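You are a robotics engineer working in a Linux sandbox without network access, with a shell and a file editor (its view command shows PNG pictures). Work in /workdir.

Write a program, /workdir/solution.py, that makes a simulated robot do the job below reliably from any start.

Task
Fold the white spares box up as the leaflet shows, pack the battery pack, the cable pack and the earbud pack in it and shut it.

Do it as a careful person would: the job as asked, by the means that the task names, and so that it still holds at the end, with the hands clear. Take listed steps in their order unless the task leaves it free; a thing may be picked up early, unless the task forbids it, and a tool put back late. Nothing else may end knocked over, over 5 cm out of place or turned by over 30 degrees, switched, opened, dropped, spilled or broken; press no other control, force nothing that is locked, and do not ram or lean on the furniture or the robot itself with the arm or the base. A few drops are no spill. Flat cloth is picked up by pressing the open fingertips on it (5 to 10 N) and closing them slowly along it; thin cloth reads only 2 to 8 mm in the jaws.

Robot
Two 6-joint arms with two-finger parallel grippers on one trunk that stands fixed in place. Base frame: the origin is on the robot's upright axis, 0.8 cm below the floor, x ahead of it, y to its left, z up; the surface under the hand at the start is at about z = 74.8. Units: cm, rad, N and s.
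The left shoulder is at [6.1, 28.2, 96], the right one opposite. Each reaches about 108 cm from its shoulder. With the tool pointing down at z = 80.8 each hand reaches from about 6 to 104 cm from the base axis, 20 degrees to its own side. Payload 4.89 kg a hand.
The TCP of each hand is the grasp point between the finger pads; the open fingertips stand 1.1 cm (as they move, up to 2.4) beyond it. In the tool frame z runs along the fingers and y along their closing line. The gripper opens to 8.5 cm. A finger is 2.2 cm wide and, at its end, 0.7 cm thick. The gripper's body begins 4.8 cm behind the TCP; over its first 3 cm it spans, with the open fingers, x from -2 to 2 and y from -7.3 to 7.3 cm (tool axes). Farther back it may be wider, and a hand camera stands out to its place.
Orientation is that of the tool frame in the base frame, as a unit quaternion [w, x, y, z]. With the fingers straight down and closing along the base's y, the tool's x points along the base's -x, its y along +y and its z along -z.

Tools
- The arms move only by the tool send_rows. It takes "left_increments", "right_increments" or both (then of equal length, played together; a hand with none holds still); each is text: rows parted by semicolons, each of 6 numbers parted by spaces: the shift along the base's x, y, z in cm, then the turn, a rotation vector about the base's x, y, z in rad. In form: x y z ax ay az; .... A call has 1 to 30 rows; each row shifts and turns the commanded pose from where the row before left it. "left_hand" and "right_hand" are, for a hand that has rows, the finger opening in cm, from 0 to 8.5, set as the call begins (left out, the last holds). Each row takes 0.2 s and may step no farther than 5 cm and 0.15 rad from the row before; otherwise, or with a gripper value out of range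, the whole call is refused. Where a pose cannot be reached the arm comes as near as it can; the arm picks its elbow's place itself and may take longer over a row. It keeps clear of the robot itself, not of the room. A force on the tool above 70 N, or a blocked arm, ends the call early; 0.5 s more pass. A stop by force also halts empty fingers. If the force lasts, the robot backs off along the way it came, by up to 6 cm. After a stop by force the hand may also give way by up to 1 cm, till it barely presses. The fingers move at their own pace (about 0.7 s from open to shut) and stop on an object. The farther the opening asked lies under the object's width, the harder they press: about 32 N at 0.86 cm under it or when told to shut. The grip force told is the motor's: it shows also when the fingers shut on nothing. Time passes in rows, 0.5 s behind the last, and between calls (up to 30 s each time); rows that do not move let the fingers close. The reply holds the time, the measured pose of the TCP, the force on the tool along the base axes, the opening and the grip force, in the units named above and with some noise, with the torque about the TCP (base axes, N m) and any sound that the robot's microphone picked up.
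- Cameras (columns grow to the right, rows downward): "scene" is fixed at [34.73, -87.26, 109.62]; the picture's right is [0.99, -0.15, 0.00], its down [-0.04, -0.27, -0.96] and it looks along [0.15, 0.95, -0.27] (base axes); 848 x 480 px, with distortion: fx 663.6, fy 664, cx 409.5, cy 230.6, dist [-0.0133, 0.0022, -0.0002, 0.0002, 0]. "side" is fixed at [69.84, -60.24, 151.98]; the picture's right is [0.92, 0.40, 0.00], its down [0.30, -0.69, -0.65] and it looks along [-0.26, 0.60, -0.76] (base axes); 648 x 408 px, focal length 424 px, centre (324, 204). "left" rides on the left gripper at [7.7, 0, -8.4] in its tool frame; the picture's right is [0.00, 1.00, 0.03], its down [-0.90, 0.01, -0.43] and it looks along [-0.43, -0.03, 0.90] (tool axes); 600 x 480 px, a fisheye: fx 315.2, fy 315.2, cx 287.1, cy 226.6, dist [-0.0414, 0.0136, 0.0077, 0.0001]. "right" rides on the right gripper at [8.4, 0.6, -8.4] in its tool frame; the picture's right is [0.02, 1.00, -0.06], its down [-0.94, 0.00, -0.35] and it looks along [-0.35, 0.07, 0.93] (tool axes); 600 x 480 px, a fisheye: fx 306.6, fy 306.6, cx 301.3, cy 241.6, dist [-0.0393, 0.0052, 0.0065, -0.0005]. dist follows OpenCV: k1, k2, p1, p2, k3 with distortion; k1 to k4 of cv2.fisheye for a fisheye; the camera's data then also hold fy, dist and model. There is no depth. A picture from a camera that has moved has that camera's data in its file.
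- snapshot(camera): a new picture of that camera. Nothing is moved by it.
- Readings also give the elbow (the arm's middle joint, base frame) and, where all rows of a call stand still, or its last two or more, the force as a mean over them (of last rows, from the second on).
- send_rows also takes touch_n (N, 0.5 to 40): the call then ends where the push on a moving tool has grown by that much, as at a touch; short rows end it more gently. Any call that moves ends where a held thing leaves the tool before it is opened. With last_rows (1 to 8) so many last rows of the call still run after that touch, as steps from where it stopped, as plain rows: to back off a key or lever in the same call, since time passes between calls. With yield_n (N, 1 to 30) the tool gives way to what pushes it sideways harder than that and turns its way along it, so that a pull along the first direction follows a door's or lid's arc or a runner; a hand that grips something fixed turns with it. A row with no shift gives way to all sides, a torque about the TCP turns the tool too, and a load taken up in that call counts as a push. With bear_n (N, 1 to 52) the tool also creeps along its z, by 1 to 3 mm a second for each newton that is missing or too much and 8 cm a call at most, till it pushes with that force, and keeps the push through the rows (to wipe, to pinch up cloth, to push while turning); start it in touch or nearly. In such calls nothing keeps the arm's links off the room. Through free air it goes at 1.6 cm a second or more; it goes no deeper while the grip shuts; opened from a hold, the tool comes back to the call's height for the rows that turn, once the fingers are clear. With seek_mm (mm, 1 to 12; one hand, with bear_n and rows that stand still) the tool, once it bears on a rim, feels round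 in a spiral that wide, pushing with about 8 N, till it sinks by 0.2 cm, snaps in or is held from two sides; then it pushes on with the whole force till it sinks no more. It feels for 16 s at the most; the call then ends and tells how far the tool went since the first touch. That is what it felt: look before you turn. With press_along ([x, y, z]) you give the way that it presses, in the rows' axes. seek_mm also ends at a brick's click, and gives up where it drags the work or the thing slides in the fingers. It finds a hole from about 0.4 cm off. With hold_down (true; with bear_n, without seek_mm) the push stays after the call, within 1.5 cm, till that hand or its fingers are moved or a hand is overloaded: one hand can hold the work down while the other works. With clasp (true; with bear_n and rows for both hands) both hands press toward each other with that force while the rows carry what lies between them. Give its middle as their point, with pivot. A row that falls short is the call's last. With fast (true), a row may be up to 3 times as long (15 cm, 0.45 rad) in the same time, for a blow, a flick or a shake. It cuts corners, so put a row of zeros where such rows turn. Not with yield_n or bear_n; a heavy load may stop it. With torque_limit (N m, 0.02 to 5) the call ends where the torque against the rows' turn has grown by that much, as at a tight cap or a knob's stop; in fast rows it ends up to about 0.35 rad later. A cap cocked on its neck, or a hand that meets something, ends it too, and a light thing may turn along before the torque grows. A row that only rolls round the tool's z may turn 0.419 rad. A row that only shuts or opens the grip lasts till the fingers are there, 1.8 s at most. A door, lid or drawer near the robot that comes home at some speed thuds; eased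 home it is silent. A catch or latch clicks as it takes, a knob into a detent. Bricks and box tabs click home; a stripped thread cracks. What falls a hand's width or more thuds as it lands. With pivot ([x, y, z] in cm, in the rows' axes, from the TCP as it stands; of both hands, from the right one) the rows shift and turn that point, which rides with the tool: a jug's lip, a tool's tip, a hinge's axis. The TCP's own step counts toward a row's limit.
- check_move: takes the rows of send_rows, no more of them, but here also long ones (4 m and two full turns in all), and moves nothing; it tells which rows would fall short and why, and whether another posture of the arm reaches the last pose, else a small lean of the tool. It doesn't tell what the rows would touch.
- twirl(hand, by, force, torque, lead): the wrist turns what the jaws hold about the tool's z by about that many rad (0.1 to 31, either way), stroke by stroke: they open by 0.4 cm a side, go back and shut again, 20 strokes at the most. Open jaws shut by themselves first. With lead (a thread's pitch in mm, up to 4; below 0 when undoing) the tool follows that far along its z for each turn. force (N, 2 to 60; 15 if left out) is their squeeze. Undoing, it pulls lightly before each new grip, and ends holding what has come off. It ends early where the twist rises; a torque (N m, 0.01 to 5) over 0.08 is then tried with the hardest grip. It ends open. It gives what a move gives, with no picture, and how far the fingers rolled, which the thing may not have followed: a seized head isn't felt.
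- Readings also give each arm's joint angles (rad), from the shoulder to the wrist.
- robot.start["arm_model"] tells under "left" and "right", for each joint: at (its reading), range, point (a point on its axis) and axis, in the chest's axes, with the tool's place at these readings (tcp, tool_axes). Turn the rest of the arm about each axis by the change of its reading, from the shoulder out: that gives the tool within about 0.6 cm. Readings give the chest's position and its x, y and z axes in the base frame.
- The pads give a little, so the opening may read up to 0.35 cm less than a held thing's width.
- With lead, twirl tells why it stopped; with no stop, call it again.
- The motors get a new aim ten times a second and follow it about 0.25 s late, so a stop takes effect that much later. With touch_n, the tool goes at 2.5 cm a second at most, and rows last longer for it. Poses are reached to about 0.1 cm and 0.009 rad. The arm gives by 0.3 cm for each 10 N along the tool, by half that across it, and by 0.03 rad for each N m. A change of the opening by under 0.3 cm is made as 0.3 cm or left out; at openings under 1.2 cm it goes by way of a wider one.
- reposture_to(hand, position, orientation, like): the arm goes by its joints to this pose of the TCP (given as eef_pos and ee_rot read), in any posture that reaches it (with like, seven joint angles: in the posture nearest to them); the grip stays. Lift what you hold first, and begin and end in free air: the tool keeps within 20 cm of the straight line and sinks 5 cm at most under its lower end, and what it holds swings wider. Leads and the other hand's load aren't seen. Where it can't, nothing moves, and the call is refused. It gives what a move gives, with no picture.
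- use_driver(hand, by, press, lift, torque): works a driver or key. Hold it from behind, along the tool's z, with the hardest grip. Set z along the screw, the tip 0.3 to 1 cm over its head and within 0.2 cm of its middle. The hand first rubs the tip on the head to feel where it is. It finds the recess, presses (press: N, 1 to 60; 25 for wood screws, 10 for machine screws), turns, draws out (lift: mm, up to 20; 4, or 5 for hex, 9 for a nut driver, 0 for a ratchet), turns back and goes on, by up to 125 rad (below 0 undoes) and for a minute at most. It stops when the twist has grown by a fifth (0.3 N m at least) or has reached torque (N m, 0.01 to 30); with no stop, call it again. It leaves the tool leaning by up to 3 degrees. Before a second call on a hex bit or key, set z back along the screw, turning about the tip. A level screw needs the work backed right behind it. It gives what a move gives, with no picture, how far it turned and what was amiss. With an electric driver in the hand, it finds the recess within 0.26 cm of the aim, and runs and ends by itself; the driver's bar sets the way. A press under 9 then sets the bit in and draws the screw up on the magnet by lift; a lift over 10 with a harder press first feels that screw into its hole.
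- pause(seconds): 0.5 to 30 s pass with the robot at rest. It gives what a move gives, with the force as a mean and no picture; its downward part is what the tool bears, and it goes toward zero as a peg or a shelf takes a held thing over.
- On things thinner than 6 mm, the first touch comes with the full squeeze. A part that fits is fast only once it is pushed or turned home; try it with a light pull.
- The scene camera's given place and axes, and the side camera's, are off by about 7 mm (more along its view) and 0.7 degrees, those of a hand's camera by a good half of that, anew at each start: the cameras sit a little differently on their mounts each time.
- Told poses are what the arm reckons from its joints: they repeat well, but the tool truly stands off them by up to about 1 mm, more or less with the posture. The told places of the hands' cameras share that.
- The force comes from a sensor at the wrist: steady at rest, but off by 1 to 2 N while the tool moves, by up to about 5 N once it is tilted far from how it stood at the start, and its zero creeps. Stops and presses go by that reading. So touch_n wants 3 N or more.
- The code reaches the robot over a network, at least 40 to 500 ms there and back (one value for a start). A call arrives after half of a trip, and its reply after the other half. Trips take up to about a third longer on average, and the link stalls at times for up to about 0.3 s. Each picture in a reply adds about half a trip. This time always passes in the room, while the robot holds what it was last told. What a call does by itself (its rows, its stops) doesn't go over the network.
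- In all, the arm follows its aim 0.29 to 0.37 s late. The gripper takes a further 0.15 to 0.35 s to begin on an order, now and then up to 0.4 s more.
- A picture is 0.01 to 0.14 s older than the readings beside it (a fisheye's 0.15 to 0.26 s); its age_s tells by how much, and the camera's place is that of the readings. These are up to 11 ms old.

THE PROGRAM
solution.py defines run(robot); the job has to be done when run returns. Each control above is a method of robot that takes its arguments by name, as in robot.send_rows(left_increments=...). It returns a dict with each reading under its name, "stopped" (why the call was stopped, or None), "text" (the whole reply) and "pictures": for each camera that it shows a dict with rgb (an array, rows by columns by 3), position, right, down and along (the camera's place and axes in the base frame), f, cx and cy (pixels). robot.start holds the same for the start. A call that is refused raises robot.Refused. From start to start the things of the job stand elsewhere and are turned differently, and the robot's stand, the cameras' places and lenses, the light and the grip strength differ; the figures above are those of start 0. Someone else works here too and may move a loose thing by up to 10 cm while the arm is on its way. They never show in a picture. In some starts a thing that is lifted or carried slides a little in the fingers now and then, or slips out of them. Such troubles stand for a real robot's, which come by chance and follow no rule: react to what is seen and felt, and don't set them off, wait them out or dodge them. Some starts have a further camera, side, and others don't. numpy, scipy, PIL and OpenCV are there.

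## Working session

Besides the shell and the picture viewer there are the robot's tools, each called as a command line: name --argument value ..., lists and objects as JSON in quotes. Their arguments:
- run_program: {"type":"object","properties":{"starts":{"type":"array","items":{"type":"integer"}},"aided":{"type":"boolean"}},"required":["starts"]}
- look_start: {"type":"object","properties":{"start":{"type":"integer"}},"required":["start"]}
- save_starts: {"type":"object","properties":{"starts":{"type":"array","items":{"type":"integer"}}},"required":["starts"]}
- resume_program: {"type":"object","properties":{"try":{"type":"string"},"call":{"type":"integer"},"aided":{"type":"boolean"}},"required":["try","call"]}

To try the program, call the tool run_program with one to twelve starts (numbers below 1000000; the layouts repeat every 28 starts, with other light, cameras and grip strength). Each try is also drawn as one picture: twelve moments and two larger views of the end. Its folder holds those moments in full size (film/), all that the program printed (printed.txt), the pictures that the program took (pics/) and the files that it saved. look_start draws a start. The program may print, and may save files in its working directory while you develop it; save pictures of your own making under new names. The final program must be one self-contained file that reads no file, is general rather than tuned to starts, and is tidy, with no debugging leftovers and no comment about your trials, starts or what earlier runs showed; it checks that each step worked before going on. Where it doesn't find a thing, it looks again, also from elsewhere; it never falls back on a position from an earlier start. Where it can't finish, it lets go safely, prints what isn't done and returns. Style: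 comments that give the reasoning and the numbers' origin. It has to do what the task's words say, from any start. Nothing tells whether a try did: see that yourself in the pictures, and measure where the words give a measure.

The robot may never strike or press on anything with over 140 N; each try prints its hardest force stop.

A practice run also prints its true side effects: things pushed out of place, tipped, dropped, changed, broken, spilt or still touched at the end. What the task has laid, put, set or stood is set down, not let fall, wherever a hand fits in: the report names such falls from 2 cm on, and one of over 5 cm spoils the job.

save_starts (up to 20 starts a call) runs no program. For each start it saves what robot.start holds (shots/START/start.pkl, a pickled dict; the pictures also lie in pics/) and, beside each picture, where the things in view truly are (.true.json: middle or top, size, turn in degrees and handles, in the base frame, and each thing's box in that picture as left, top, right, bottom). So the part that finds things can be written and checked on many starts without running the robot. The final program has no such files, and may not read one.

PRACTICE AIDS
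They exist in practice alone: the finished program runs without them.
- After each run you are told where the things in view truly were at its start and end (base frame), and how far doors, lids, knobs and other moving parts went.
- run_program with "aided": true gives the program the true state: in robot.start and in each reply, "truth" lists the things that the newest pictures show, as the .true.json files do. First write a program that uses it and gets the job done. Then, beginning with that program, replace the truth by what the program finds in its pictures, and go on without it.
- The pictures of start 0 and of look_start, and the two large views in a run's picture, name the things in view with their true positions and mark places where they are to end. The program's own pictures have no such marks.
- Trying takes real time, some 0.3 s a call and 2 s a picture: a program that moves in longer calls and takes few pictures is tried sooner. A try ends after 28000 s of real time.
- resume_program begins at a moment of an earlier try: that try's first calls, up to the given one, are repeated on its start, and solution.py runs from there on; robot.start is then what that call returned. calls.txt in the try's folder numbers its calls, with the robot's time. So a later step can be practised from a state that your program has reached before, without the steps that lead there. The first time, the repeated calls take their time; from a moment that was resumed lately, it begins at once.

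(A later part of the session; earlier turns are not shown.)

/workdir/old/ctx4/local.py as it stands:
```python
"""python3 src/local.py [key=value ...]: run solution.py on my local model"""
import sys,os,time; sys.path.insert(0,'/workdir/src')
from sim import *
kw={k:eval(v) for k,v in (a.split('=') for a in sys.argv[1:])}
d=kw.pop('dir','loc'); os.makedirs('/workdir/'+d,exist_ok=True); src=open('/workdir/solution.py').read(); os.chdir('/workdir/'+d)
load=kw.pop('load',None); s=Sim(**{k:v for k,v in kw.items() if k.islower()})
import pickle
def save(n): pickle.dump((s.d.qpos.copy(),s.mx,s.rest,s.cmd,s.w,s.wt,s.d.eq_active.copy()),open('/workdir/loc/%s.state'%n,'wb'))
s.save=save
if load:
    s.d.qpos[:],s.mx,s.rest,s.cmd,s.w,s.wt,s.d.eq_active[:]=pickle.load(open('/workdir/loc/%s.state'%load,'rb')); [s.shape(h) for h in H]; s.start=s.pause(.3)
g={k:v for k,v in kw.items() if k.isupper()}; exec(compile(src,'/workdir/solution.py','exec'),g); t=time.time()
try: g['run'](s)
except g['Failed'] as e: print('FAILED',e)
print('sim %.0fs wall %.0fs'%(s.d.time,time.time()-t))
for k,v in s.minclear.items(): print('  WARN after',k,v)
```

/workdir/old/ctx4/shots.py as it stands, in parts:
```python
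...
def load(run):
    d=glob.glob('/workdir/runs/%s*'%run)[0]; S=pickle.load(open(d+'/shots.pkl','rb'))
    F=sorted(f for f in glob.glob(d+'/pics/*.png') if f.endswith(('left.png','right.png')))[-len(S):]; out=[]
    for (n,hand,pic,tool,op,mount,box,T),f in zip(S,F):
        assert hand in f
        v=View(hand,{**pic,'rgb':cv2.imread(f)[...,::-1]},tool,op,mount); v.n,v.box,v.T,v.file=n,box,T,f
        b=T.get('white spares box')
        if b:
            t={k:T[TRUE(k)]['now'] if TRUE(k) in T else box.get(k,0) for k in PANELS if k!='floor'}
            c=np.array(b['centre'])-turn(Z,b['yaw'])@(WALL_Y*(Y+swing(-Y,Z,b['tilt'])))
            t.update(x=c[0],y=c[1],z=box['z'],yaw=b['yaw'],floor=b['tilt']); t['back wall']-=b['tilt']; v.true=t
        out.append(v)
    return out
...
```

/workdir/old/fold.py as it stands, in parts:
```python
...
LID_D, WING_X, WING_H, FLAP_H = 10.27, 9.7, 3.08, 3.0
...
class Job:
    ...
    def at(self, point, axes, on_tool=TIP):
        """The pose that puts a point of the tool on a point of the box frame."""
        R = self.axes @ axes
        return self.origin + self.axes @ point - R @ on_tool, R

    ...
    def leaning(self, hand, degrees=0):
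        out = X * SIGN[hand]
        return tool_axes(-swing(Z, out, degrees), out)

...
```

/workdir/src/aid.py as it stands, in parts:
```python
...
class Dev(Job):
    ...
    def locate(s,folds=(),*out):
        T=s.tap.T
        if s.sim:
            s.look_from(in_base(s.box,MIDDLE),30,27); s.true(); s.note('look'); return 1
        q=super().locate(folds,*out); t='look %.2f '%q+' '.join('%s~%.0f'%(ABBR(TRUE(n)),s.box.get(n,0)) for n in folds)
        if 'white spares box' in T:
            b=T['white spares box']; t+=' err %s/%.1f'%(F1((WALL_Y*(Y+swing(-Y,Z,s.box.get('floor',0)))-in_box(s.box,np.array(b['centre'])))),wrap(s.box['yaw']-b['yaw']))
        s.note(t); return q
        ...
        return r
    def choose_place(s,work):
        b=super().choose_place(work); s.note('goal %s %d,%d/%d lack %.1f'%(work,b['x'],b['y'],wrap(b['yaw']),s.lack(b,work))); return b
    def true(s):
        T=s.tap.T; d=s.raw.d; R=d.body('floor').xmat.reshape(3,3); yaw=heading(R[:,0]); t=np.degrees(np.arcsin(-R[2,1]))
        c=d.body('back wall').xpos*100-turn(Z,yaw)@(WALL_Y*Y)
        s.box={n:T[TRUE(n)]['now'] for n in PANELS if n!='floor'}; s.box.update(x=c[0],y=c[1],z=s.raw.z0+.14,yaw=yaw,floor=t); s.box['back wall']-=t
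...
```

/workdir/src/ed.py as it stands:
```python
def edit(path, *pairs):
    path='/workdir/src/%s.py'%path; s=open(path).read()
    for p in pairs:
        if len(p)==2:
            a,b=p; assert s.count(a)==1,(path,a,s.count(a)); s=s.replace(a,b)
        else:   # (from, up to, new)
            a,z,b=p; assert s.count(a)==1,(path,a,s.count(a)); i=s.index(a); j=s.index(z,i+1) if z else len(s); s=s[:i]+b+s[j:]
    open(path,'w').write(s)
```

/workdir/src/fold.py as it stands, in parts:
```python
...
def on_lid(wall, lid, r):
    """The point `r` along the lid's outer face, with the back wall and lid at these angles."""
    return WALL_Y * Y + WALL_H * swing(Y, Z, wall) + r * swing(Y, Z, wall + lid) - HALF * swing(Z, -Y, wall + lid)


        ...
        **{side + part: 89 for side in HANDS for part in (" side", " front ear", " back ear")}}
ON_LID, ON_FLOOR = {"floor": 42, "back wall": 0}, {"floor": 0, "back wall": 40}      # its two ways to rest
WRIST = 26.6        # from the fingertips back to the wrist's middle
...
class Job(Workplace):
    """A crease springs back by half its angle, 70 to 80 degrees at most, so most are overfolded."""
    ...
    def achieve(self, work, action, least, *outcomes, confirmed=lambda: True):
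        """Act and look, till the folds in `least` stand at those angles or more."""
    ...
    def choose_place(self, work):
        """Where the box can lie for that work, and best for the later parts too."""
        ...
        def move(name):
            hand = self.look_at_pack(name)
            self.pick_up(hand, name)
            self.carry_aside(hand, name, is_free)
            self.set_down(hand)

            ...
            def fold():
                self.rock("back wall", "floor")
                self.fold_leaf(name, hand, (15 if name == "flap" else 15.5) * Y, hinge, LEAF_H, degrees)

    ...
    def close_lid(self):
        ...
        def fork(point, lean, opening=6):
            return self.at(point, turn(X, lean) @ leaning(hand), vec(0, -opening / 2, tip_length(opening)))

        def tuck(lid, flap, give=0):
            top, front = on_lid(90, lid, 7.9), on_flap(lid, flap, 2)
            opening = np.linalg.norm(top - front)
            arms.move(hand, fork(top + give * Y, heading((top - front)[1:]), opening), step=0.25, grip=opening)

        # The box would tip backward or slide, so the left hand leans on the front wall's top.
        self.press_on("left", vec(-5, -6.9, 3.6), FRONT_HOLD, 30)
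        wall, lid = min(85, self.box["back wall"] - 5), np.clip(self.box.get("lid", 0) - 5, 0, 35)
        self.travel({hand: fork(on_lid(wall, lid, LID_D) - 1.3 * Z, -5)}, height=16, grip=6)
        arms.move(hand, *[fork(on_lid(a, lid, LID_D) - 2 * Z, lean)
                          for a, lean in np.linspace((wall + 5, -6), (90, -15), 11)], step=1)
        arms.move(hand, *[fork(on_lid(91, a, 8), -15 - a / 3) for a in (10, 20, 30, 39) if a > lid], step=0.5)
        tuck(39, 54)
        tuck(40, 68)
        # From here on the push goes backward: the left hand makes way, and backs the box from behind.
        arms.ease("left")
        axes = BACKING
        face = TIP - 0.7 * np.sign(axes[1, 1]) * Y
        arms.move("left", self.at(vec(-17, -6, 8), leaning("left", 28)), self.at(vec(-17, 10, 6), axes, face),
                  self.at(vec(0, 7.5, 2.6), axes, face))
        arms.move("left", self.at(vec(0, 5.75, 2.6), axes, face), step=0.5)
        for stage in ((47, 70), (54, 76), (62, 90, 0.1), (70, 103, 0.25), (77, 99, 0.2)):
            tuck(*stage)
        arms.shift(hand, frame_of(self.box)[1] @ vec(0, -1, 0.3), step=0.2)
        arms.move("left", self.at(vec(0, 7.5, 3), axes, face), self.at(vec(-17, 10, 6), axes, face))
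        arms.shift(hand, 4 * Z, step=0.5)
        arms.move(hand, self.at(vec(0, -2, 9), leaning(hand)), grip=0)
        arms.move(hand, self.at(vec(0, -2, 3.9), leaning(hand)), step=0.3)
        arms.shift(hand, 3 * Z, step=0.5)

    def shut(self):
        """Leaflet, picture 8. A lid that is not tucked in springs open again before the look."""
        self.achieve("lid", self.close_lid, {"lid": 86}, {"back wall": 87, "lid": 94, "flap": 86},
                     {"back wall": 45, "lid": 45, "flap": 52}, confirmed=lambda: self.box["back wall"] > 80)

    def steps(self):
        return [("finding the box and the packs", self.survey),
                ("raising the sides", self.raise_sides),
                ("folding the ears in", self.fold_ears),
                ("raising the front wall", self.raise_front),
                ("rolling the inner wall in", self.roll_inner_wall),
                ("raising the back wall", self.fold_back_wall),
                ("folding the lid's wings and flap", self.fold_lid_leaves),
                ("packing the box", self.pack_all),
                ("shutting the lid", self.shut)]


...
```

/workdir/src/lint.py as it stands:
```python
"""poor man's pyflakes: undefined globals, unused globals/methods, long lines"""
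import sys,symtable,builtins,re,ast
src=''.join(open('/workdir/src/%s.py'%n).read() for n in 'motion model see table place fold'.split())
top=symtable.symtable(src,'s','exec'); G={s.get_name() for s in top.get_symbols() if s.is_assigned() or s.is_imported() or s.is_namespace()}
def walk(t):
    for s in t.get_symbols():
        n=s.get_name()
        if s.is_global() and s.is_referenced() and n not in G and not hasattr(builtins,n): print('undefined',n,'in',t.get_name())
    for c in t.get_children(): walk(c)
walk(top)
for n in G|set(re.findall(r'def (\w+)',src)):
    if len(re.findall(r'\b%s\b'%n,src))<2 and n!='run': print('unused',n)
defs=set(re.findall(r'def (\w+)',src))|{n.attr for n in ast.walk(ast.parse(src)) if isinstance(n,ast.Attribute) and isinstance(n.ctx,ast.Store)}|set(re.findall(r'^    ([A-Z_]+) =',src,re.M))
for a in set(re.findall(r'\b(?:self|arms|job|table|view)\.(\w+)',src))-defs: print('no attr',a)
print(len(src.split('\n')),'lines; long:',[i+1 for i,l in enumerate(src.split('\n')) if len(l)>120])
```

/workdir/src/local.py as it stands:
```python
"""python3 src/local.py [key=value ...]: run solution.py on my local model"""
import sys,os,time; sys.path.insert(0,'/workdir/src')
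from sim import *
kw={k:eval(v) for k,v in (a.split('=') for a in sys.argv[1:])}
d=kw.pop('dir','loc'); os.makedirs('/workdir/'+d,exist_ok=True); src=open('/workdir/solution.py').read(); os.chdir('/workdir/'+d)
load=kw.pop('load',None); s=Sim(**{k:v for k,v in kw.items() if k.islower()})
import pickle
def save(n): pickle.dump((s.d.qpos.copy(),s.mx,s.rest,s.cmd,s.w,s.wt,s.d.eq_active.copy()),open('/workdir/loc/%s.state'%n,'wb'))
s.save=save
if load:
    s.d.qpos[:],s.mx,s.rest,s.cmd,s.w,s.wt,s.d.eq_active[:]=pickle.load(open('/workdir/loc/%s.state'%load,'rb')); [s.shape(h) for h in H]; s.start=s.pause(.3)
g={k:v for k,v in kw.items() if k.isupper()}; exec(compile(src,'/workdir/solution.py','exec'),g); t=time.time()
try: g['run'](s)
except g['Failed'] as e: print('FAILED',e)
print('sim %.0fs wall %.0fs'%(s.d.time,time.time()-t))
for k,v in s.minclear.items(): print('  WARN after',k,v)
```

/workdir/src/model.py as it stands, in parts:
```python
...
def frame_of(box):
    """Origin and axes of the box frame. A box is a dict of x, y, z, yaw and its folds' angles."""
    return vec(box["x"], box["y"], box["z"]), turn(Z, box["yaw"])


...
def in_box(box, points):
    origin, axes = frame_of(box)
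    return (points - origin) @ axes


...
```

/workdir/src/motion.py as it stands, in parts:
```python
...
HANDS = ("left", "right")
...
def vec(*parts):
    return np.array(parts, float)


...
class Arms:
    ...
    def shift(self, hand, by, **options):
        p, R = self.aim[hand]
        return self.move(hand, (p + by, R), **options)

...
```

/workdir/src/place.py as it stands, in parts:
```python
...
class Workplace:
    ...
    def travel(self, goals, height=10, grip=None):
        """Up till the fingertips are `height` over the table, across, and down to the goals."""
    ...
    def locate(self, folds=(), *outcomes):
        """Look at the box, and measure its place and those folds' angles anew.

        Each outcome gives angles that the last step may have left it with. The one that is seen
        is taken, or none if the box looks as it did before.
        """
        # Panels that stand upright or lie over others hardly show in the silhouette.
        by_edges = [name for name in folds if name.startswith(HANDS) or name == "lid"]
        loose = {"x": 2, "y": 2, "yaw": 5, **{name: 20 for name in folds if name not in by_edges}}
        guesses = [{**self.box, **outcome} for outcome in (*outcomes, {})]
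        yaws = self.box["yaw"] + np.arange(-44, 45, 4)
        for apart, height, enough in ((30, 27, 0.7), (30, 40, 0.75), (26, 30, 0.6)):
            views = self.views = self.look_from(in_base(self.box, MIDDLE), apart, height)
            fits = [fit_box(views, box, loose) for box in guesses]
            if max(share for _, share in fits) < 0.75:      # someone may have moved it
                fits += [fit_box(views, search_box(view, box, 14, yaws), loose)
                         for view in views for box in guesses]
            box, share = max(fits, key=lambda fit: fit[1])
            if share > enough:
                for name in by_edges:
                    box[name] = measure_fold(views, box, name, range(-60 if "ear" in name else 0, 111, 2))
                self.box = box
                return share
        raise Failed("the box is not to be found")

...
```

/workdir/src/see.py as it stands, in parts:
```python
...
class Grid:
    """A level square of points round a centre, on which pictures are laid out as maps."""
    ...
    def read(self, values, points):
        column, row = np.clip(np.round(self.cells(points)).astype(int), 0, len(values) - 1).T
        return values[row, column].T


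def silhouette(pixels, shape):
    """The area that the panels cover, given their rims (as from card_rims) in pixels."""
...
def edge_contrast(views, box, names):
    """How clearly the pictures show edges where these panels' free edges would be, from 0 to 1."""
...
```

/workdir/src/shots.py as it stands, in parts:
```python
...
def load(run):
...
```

```bash
cd /workdir/src && python3 - <<'E'
from ed import edit
edit('place',('''        # Panels that stand upright or lie over others hardly show in the silhouette.
        by_edges = [name for name in folds if name.startswith(HANDS) or name == "lid"]
''','''        # Sides, ears and wings stand upright over other card, so they hardly show in the silhouette.
        by_edges = [name for name in folds if name.startswith(HANDS)]
'''))
edit('fold',
('''        wall, lid = min(85, self.box["back wall"] - 5)''','''        arms.move(hand, *[fork(on_lid(91, a, 8)''','''        wall, lid = min(85, self.box["back wall"]), np.clip(self.box.get("lid", 0), 0, 55)
        self.travel({hand: fork(on_lid(wall, lid, LID_D) + vec(0, 1, -2.1), -5)}, height=16, grip=6)
        lid = min(lid, 30)      # its crease is already bent if this is not the first try
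        arms.move(hand, *[fork(on_lid(a, lid, LID_D) - 2 * Z, lean)
                          for a, lean in np.linspace((wall + lid / 2, -6), (90, -15), 11)], step=1)
'''),
('''        arms.shift(hand, 4 * Z, step=0.5)
''','''        arms.shift(hand, 3 * Z, step=0.5)
''','''        # The flap holds only once it is right in, so the finger stays on the lid while the hand shuts.
        arms.move(hand, fork(vec(0, -2.9, 6.1), -20, 3))
        arms.move(hand, *[fork(vec(0, -1.3, 5.5), -20, 0)] * 3, step=0.4, grip=0)
        arms.move(hand, self.at(vec(0, -2, 3.9), leaning(hand)), step=0.2)
'''),
('''    def shut(self):''','''    def steps(self):''','''    def lid_is_flush(self):
        """Told by the lid's own edges. Shadows may put a shut box's silhouette off by a centimetre."""
        def contrast(angle):
            near = Grid(frame_of(self.box)[0], 1.4, 0.2).points.reshape(-1, 3)
            return max(edge_contrast(self.views, {**self.box, **SHUT, "lid": angle, "x": x, "y": y}, ["lid"])
                       for x, y, _ in near)

        return contrast(SHUT["lid"]) > max(contrast(82), contrast(74))

    def shut(self):
        """Leaflet, picture 8. A lid that is not tucked in springs open again before the look."""
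        self.achieve("lid", self.close_lid, {"back wall": 72, "lid": 70}, SHUT,
                     {"back wall": 49, "lid": 45, "flap": 58}, confirmed=self.lid_is_flush)

'''),
('''ON_LID, ON_FLOOR =''','''SHUT = {"back wall": 87, "lid": 94, "flap": 86}
ON_LID, ON_FLOOR ='''))
edit('aid',("    try:\n        for i,","    try:\n        exec(G.get('PRE',''),G,{'j':j})\n        for i,"),
("    def choose_place(s,work):","    def lid_is_flush(s): return s.sim or super().lid_is_flush()\n    def choose_place(s,work):"))
E
cd ..; python3 src/lint.py; sed -n '/def close_lid/,/def lid_is_flush/p' src/fold.py | tail -33; cat > src/t6.py <<'E'
from shots import *
import os,time
exec(open('/workdir/src/fold.py').read())
for d in sorted(sum([glob.glob('/workdir/runs/%s*'%p) for p in sys.argv[1:]],[])):
    r=os.path.basename(d); V=load(r)
    for vs in [V[-2:]]+([V[-4:-2]] if r=='043_start32' else []):
        j=Job.__new__(Job); j.box=dict(vs[0].box); j.look_from=lambda *a:vs; t=time.time()
        s=j.locate({"back wall":72,"lid":70},SHUT,{"back wall":49,"lid":45,"flap":58})
        near=Grid(frame_of(j.box)[0],1.4,.2).points.reshape(-1,3)
        c=[max(edge_contrast(vs,{**j.box,**SHUT,"lid":a,"x":x,"y":y},["lid"]) for x,y,_ in near) for a in (94,82,74)]
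        print(r,'true %.0f: %.2f %.0f/%.0f'%(vs[0].true['lid'],s,j.box['back wall'],j.box['lid']),np.round(c,2),np.round(in_box(vs[0].true,frame_of(j.box)[0])[:2],1),'%.0fs'%(time.time()-t))
E
python3 src/t6.py 043 039 037_start2
```

```text
1510 lines; long: [938, 1068]
        def tuck(lid, flap, give=0):
            top, front = on_lid(90, lid, 7.9), on_flap(lid, flap, 2)
            opening = np.linalg.norm(top - front)
            arms.move(hand, fork(top + give * Y, heading((top - front)[1:]), opening), step=0.25, grip=opening)

        # The box would tip backward or slide, so the left hand leans on the front wall's top.
        self.press_on("left", vec(-5, -6.9, 3.6), FRONT_HOLD, 30)
        wall, lid = min(85, self.box["back wall"]), np.clip(self.box.get("lid", 0), 0, 55)
        self.travel({hand: fork(on_lid(wall, lid, LID_D) + vec(0, 1, -2.1), -5)}, height=16, grip=6)
        lid = min(lid, 30)      # its crease is already bent if this is not the first try
        arms.move(hand, *[fork(on_lid(a, lid, LID_D) - 2 * Z, lean)
                          for a, lean in np.linspace((wall + lid / 2, -6), (90, -15), 11)], step=1)
        arms.move(hand, *[fork(on_lid(91, a, 8), -15 - a / 3) for a in (10, 20, 30, 39) if a > lid], step=0.5)
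        tuck(39, 54)
        tuck(40, 68)
        # From here on the push goes backward: the left hand makes way, and backs the box from behind.
        arms.ease("left")
        axes = BACKING
        face = TIP - 0.7 * np.sign(axes[1, 1]) * Y
        arms.move("left", self.at(vec(-17, -6, 8), leaning("left", 28)), self.at(vec(-17, 10, 6), axes, face),
                  self.at(vec(0, 7.5, 2.6), axes, face))
        arms.move("left", self.at(vec(0, 5.75, 2.6), axes, face), step=0.5)
        for stage in ((47, 70), (54, 76), (62, 90, 0.1), (70, 103, 0.25), (77, 99, 0.2)):
            tuck(*stage)
        arms.shift(hand, frame_of(self.box)[1] @ vec(0, -1, 0.3), step=0.2)
        arms.move("left", self.at(vec(0, 7.5, 3), axes, face), self.at(vec(-17, 10, 6), axes, face))
        # The flap holds only once it is right in, so the finger stays on the lid while the hand shuts.
        arms.move(hand, fork(vec(0, -2.9, 6.1), -20, 3))
        arms.move(hand, *[fork(vec(0, -1.3, 5.5), -20, 0)] * 3, step=0.4, grip=0)
        arms.move(hand, self.at(vec(0, -2, 3.9), leaning(hand)), step=0.2)
        arms.shift(hand, 3 * Z, step=0.5)

    def lid_is_flush(self):
037_start20 true 93: 0.81 92/127 [0.97 0.71 0.64] [0.  0.8] 1s
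037_start26 true 94: 0.86 82/88 [0.98 0.66 0.61] [-0.  -0.1] 1s
039_start12 true 94: 0.78 93/126 [0.97 0.68 0.57] [-0.   0.7] 1s
039_start14 true 94: 0.85 84/93 [0.97 0.7  0.61] [-0.  -0.1] 1s
039_start16 true 94: 0.84 83/97 [0.97 0.67 0.58] [-0.  -0.2] 2s
039_start7 true 94: 0.82 80/72 [0.98 0.71 0.51] [-0.  -0.3] 1s
043_start30 true 94: 0.89 82/96 [0.99 0.77 0.68] [ 0.1 -0.2] 1s
043_start31 true 93: 0.89 84/94 [0.96 0.7  0.6 ] [-0.  -0.2] 1s
043_start32 true 94: 0.77 82/88 [0.96 0.67 0.61] [ 0.1 -0.2] 2s
043_start32 true 46: 0.86 47/50 [0.8  0.63 0.53] [ 0.1 -0.2] 1s
043_start34 true 94: 0.86 82/96 [0.98 0.73 0.67] [-0.  -0.1] 1s
043_start36 true 94: 0.90 83/92 [0.98 0.72 0.63] [ 0.  -0.1] 1s
043_start37 true 93: 0.77 94/117 [0.97 0.73 0.63] [-0.   0.7] 1s
```

```bash
cd /workdir && ./mk loc/state7.pkl && python3 src/local.py "box=(44,-13,27)" foot=65 "STRIP=(22,65)" "load='7'" | awk '!s[$5$6$7]++' | cut -c1-150; tail -9 loc/log.txt | cut -c1-110; grep "== 7" runs/043_start32/log.txt; ./mk runs/043_start32/state7.pkl
```

```text
sim 54s wall 12s
364 tuck r(0.0,-3.3,5.2) F(0,-6,6) w3.07 O(0,9,0) l=81 lf=100 rbe=95 lbe=95 
365 close_lid r(0.0,-4.1,5.3) F(0,0,0) w3.06 lf=90 rbe=89 lbe=89 box=0.0,-0.6,0.0/-95/0 bat=-6.1,-0.4,0.9/-0/0
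366 close_lid l(-17.0,10.6,5.6) F(0,0,0)  
367 close_lid r(0.0,-4.3,6.6) F(0,1,1) w3.07  
368 close_lid r(0.0,-1.4,5.7) F(0,-2,7)  
369 close_lid r(0.0,-1.9,4.0) F(0,2,4) l=93 lf=85 rbe=91 lbe=91 
370 close_lid r(0.0,-2.0,6.9) F(0,0,0) rbe=89 lbe=89 
372 look  
== 8 shut done, call 372, 54 s
== 7 pack_all done, call 443, 928 s
```

```bash
cd /workdir && sed -i 's/{"back wall": 72, "lid": 70}/{"back wall": 70, "lid": 55}/' src/fold.py && ./mk runs/043_start32/state7.pkl
```

```text
(no output)
```

resume_program --try "043_start32" --call 443 --aided true

```text
start 32: the program ran to its end; ended at 1010 s after 38 calls; force stops 0; side effects: none; picture: runs/044_start32/film.png
truly, at the start (base frame, cm): white spares box middle [48.2, -12.5, 73.8], turned -17.0 degrees; battery pack middle [57.5, -41.3, 74.4], turned 71.0 degrees; white spares box inside top [48.3, -12.4, 73.9], turned -17.0 degrees; cable pack middle [53.7, 16.2, 74.4], turned 105.0 degrees; earbud pack middle [68.6, 14.7, 74.5], turned -88.0 degrees; white spares box right front ear middle [57.5, -23.5, 73.8], turned to 0.0 degrees (shut 90.0, open 0.0); white spares box inner wall middle [44.6, -24.1, 73.8], turned to 0.0 degrees (shut 90.0, open 0.0); white spares box lid flap middle [54.6, 7.9, 73.8], turned to 0.0 degrees (shut 90.0, open 0.0); white spares box wall top middle [45.3, -22.0, 73.8], turned to -0.0 degrees (shut 90.0, open 0.0); white spares box front wall middle [46.0, -19.8, 73.8], turned to -0.0 degrees (shut 90.0, open 0.0); white spares box lid middle [52.6, 1.5, 73.8], turned to -0.0 degrees (shut 90.0, open 0.0); white spares box right side middle [59.8, -16.1, 73.8], turned to 0.0 degrees (shut 90.0, open 0.0); white spares box left lid wing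 middle [42.1, 5.1, 73.8], turned to 0.0 degrees (shut 90.0, open 0.0); white spares box right lid wing middle [63.3, -1.6, 73.8], turned to 0.0 degrees (shut 90.0, open 0.0); white spares box back wall middle [50.5, -5.3, 73.8], turned to -0.0 degrees (shut 90.0, open 0.0); white spares box left back ear middle [38.9, -1.7, 73.8], turned to 0.0 degrees (shut 90.0, open 0.0)
truly, at the end (base frame, cm): white spares box middle [41.4, -3.2, 73.8], turned -94.0 degrees; battery pack middle [40.9, -9.5, 74.7], turned 85.0 degrees; white spares box inside top [41.6, -3.2, 73.9], turned -94.0 degrees; cable pack middle [41.5, -3.4, 74.7], turned 85.0 degrees; earbud pack middle [42.0, 2.8, 74.8], turned -95.0 degrees; white spares box left lid wing middle [42.6, 6.3, 76.3], turned to 96.5 degrees (shut 90.0, open 0.0); white spares box right lid wing middle [41.2, -12.7, 76.3], turned to 96.7 degrees (shut 90.0, open 0.0); white spares box left side middle [42.2, 6.9, 75.8], turned to 90.3 degrees (shut 90.0, open 0.0); white spares box left back ear middle [47.3, 4.3, 75.7], turned to 89.3 degrees (shut 90.0, open 0.0); white spares box right back ear middle [46.2, -11.5, 75.7], turned to 89.3 degrees (shut 90.0, open 0.0); white spares box right side middle [40.7, -13.3, 75.8], turned to 90.1 degrees (shut 90.0, open 0.0); white spares box lid middle [42.1, -3.2, 77.7], turned to 93.5 degrees (shut 90.0, open 0.0); white spares box left front ear middle [36.6, 4.9, 75.7], turned to 89.5 degrees (shut 90.0, open 0.0); white spares box right front ear middle [35.5, -10.5, 75.7], turned to 89.5 degrees (shut 90.0, open 0.0); white spares box wall top middle [36.1, -2.8, 77.7], turned to 89.0 degrees (shut 90.0, open 0.0); white spares box back wall middle [47.2, -3.6, 75.8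], turned to 86.8 degrees (shut 90.0, open 0.0)
truly, parts that move: white spares box right front ear turns from 90 (shut) to 0 (open) degrees: 0 at the start, -78.2 to 157.3 on the way, 89.5 at the end; white spares box inner wall turns from 90 (shut) to 0 (open) degrees: 0 at the start, 0 to 109.3 on the way, 90 at the end; white spares box lid flap turns from 90 (shut) to 0 (open) degrees: 0 at the start, 0 to 106.9 on the way, 85.7 at the end; white spares box wall top turns from 90 (shut) to 0 (open) degrees: -0 at the start, -0 to 98.8 on the way, 89 at the end; white spares box front wall turns from 90 (shut) to 0 (open) degrees: -0 at the start, -0 to 91.2 on the way, 89.2 at the end; white spares box lid turns from 90 (shut) to 0 (open) degrees: -0 at the start, -0 to 93.5 on the way, 93.5 at the end; white spares box right side turns from 90 (shut) to 0 (open) degrees: 0 at the start, 0 to 160.6 on the way, 90.1 at the end; white spares box left lid wing turns from 90 (shut) to 0 (open) degrees: 0 at the start, 0 to 172 on the way, 96.5 at the end
```

```bash
cd /workdir && ./ll runs/044_start32/log.txt 8 8 | grep -v -E "press_on|look_from|tuck" | cut -c1-115 | tail -n +2; ./mk runs/043_start32/state7.pkl; echo 'PRE="j.arms.aim={h:j.arms.pose(h) for h in HANDS}; j.locate([\"back wall\",\"lid\"],{\"back wall\":49,\"lid\":45,\"flap\":58})"' >> solution.py; sed -n '468,472p' runs/043_start32/calls.txt | cut -c1-100
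```

```text
455 close_lid r(-0.1,2.9,13.0) F(1,1,0) w6.04 lbe=89 l=6 bw=87 
456 close_lid r(-0.1,-2.0,11.6) F(1,2,1) w6.04 l=39 bw=91 
459 close_lid l(-4.4,-6.1,4.9) F(0,-1,-1) lf=66 
460 close_lid l(-0.1,8.1,2.3) F(0,-1,-1) rbe=90 
461 close_lid l(-0.1,6.4,2.4) F(0,3,-1) lf=73 box=0.0,-0.1,0.0/-95/0 
469 close_lid r(-0.1,-4.0,5.3) F(1,0,2) w2.92 lf=91 bw=85 box=0.0,-0.5,0.0/-94/0 bat=6.4,-0.6,0.9/-2/0 cab=0.2,-0.5
470 close_lid l(-17.0,10.7,5.7) F(0,-1,0) l=81 
471 close_lid r(0.0,-4.3,6.7) F(1,0,0) w2.88  
472 close_lid r(-0.1,-1.1,5.5) F(0,0,1)  
473 close_lid r(0.0,-1.9,4.0) F(0,1,3) lf=86 l=94 bw=87 box=0.0,-0.9,0.0/-94/0 
474 close_lid r(0.0,-1.9,6.9) F(1,0,0)  
481 look 0.82 bw~96 l~94 err 0.2,0.8,0.0/-0.1  
== 8 shut done, call 481, 1010 s
468 989.7 s send_rows
469 994.0 s send_rows
470 996.0 s send_rows
471 997.5 s send_rows
472 1001.0 s send_rows
```

resume_program --try "043_start32" --call 470 --aided true

```text
start 32: the program ran to its end; ended at 1101 s after 50 calls; force stops 0; side effects: none; picture: runs/045_start32/film.png
truly, at the start (base frame, cm): white spares box middle [48.2, -12.5, 73.8], turned -17.0 degrees; battery pack middle [57.5, -41.3, 74.4], turned 71.0 degrees; white spares box inside top [48.3, -12.4, 73.9], turned -17.0 degrees; cable pack middle [53.7, 16.2, 74.4], turned 105.0 degrees; earbud pack middle [68.6, 14.7, 74.5], turned -88.0 degrees; white spares box right front ear middle [57.5, -23.5, 73.8], turned to 0.0 degrees (shut 90.0, open 0.0); white spares box inner wall middle [44.6, -24.1, 73.8], turned to 0.0 degrees (shut 90.0, open 0.0); white spares box lid flap middle [54.6, 7.9, 73.8], turned to 0.0 degrees (shut 90.0, open 0.0); white spares box wall top middle [45.3, -22.0, 73.8], turned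 to -0.0 degrees (shut 90.0, open 0.0); white spares box front wall middle [46.0, -19.8, 73.8], turned to -0.0 degrees (shut 90.0, open 0.0); white spares box lid middle [52.6, 1.5, 73.8], turned to -0.0 degrees (shut 90.0, open 0.0); white spares box right side middle [59.8, -16.1, 73.8], turned to 0.0 degrees (shut 90.0, open 0.0); white spares box left lid wing middle [42.1, 5.1, 73.8], turned to 0.0 degrees (shut 90.0, open 0.0); white spares box right lid wing middle [63.3, -1.6, 73.8], turned to 0.0 degrees (shut 90.0, open 0.0); white spares box back wall middle [50.5, -5.3, 73.8], turned to -0.0 degrees (shut 90.0, open 0.0); white spares box left back ear middle [38.9, -1.7, 73.8], turned to 0.0 degrees (shut 90.0, open 0.0)
truly, at the end (base frame, cm): white spares box middle [41.4, -3.4, 73.8], turned -95.0 degrees; battery pack middle [40.7, -9.8, 74.7], turned 84.0 degrees; white spares box inside top [41.6, -3.4, 73.9], turned -95.0 degrees; cable pack middle [41.3, -3.6, 74.7], turned 84.0 degrees; earbud pack middle [42.0, 2.6, 74.8], turned -95.0 degrees; white spares box left lid wing middle [42.8, 6.1, 76.3], turned to 95.0 degrees (shut 90.0, open 0.0); white spares box left side middle [42.4, 6.7, 75.8], turned to 91.0 degrees (shut 90.0, open 0.0); white spares box right lid wing middle [41.0, -13.0, 76.3], turned to 94.9 degrees (shut 90.0, open 0.0); white spares box left back ear middle [47.5, 3.9, 75.7], turned to 89.3 degrees (shut 90.0, open 0.0); white spares box right back ear middle [46.0, -11.8, 75.7], turned to 89.3 degrees (shut 90.0, open 0.0); white spares box right side middle [40.5, -13.5, 75.8], turned to 91.0 degrees (shut 90.0, open 0.0); white spares box lid middle [42.2, -3.5, 77.7], turned to 93.4 degrees (shut 90.0, open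 0.0); white spares box wall top middle [36.1, -2.9, 77.7], turned to 89.0 degrees (shut 90.0, open 0.0); white spares box back wall middle [47.2, -4.0, 75.8], turned to 86.8 degrees (shut 90.0, open 0.0); white spares box lid flap middle [36.9, -3.0, 76.1], turned to 85.8 degrees (shut 90.0, open 0.0); white spares box inner wall middle [36.5, -2.9, 75.8], turned to 90.0 degrees (shut 90.0, open 0.0)
truly, parts that move: white spares box right front ear turns from 90 (shut) to 0 (open) degrees: 0 at the start, 0 to 0 on the way, 0 at the end; white spares box inner wall turns from 90 (shut) to 0 (open) degrees: 0 at the start, 0 to 90 on the way, 90 at the end; white spares box lid flap turns from 90 (shut) to 0 (open) degrees: 0 at the start, 0 to 109 on the way, 85.8 at the end; white spares box wall top turns from 90 (shut) to 0 (open) degrees: -0 at the start, -0 to 89 on the way, 89 at the end; white spares box front wall turns from 90 (shut) to 0 (open) degrees: -0 at the start, -0 to 89.2 on the way, 89.2 at the end; white spares box lid turns from 90 (shut) to 0 (open) degrees: -0 at the start, -0 to 93.4 on the way, 93.4 at the end; white spares box right side turns from 90 (shut) to 0 (open) degrees: 0 at the start, 0 to 91 on the way, 91 at the end; white spares box left lid wing turns from 90 (shut) to 0 (open) degrees: 0 at the start, 0 to 97.4 on the way, 95 at the end
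```

```bash
cd /workdir && ./mk && cp -r src old/ctx6_src_045
```

```text
(no output)
```

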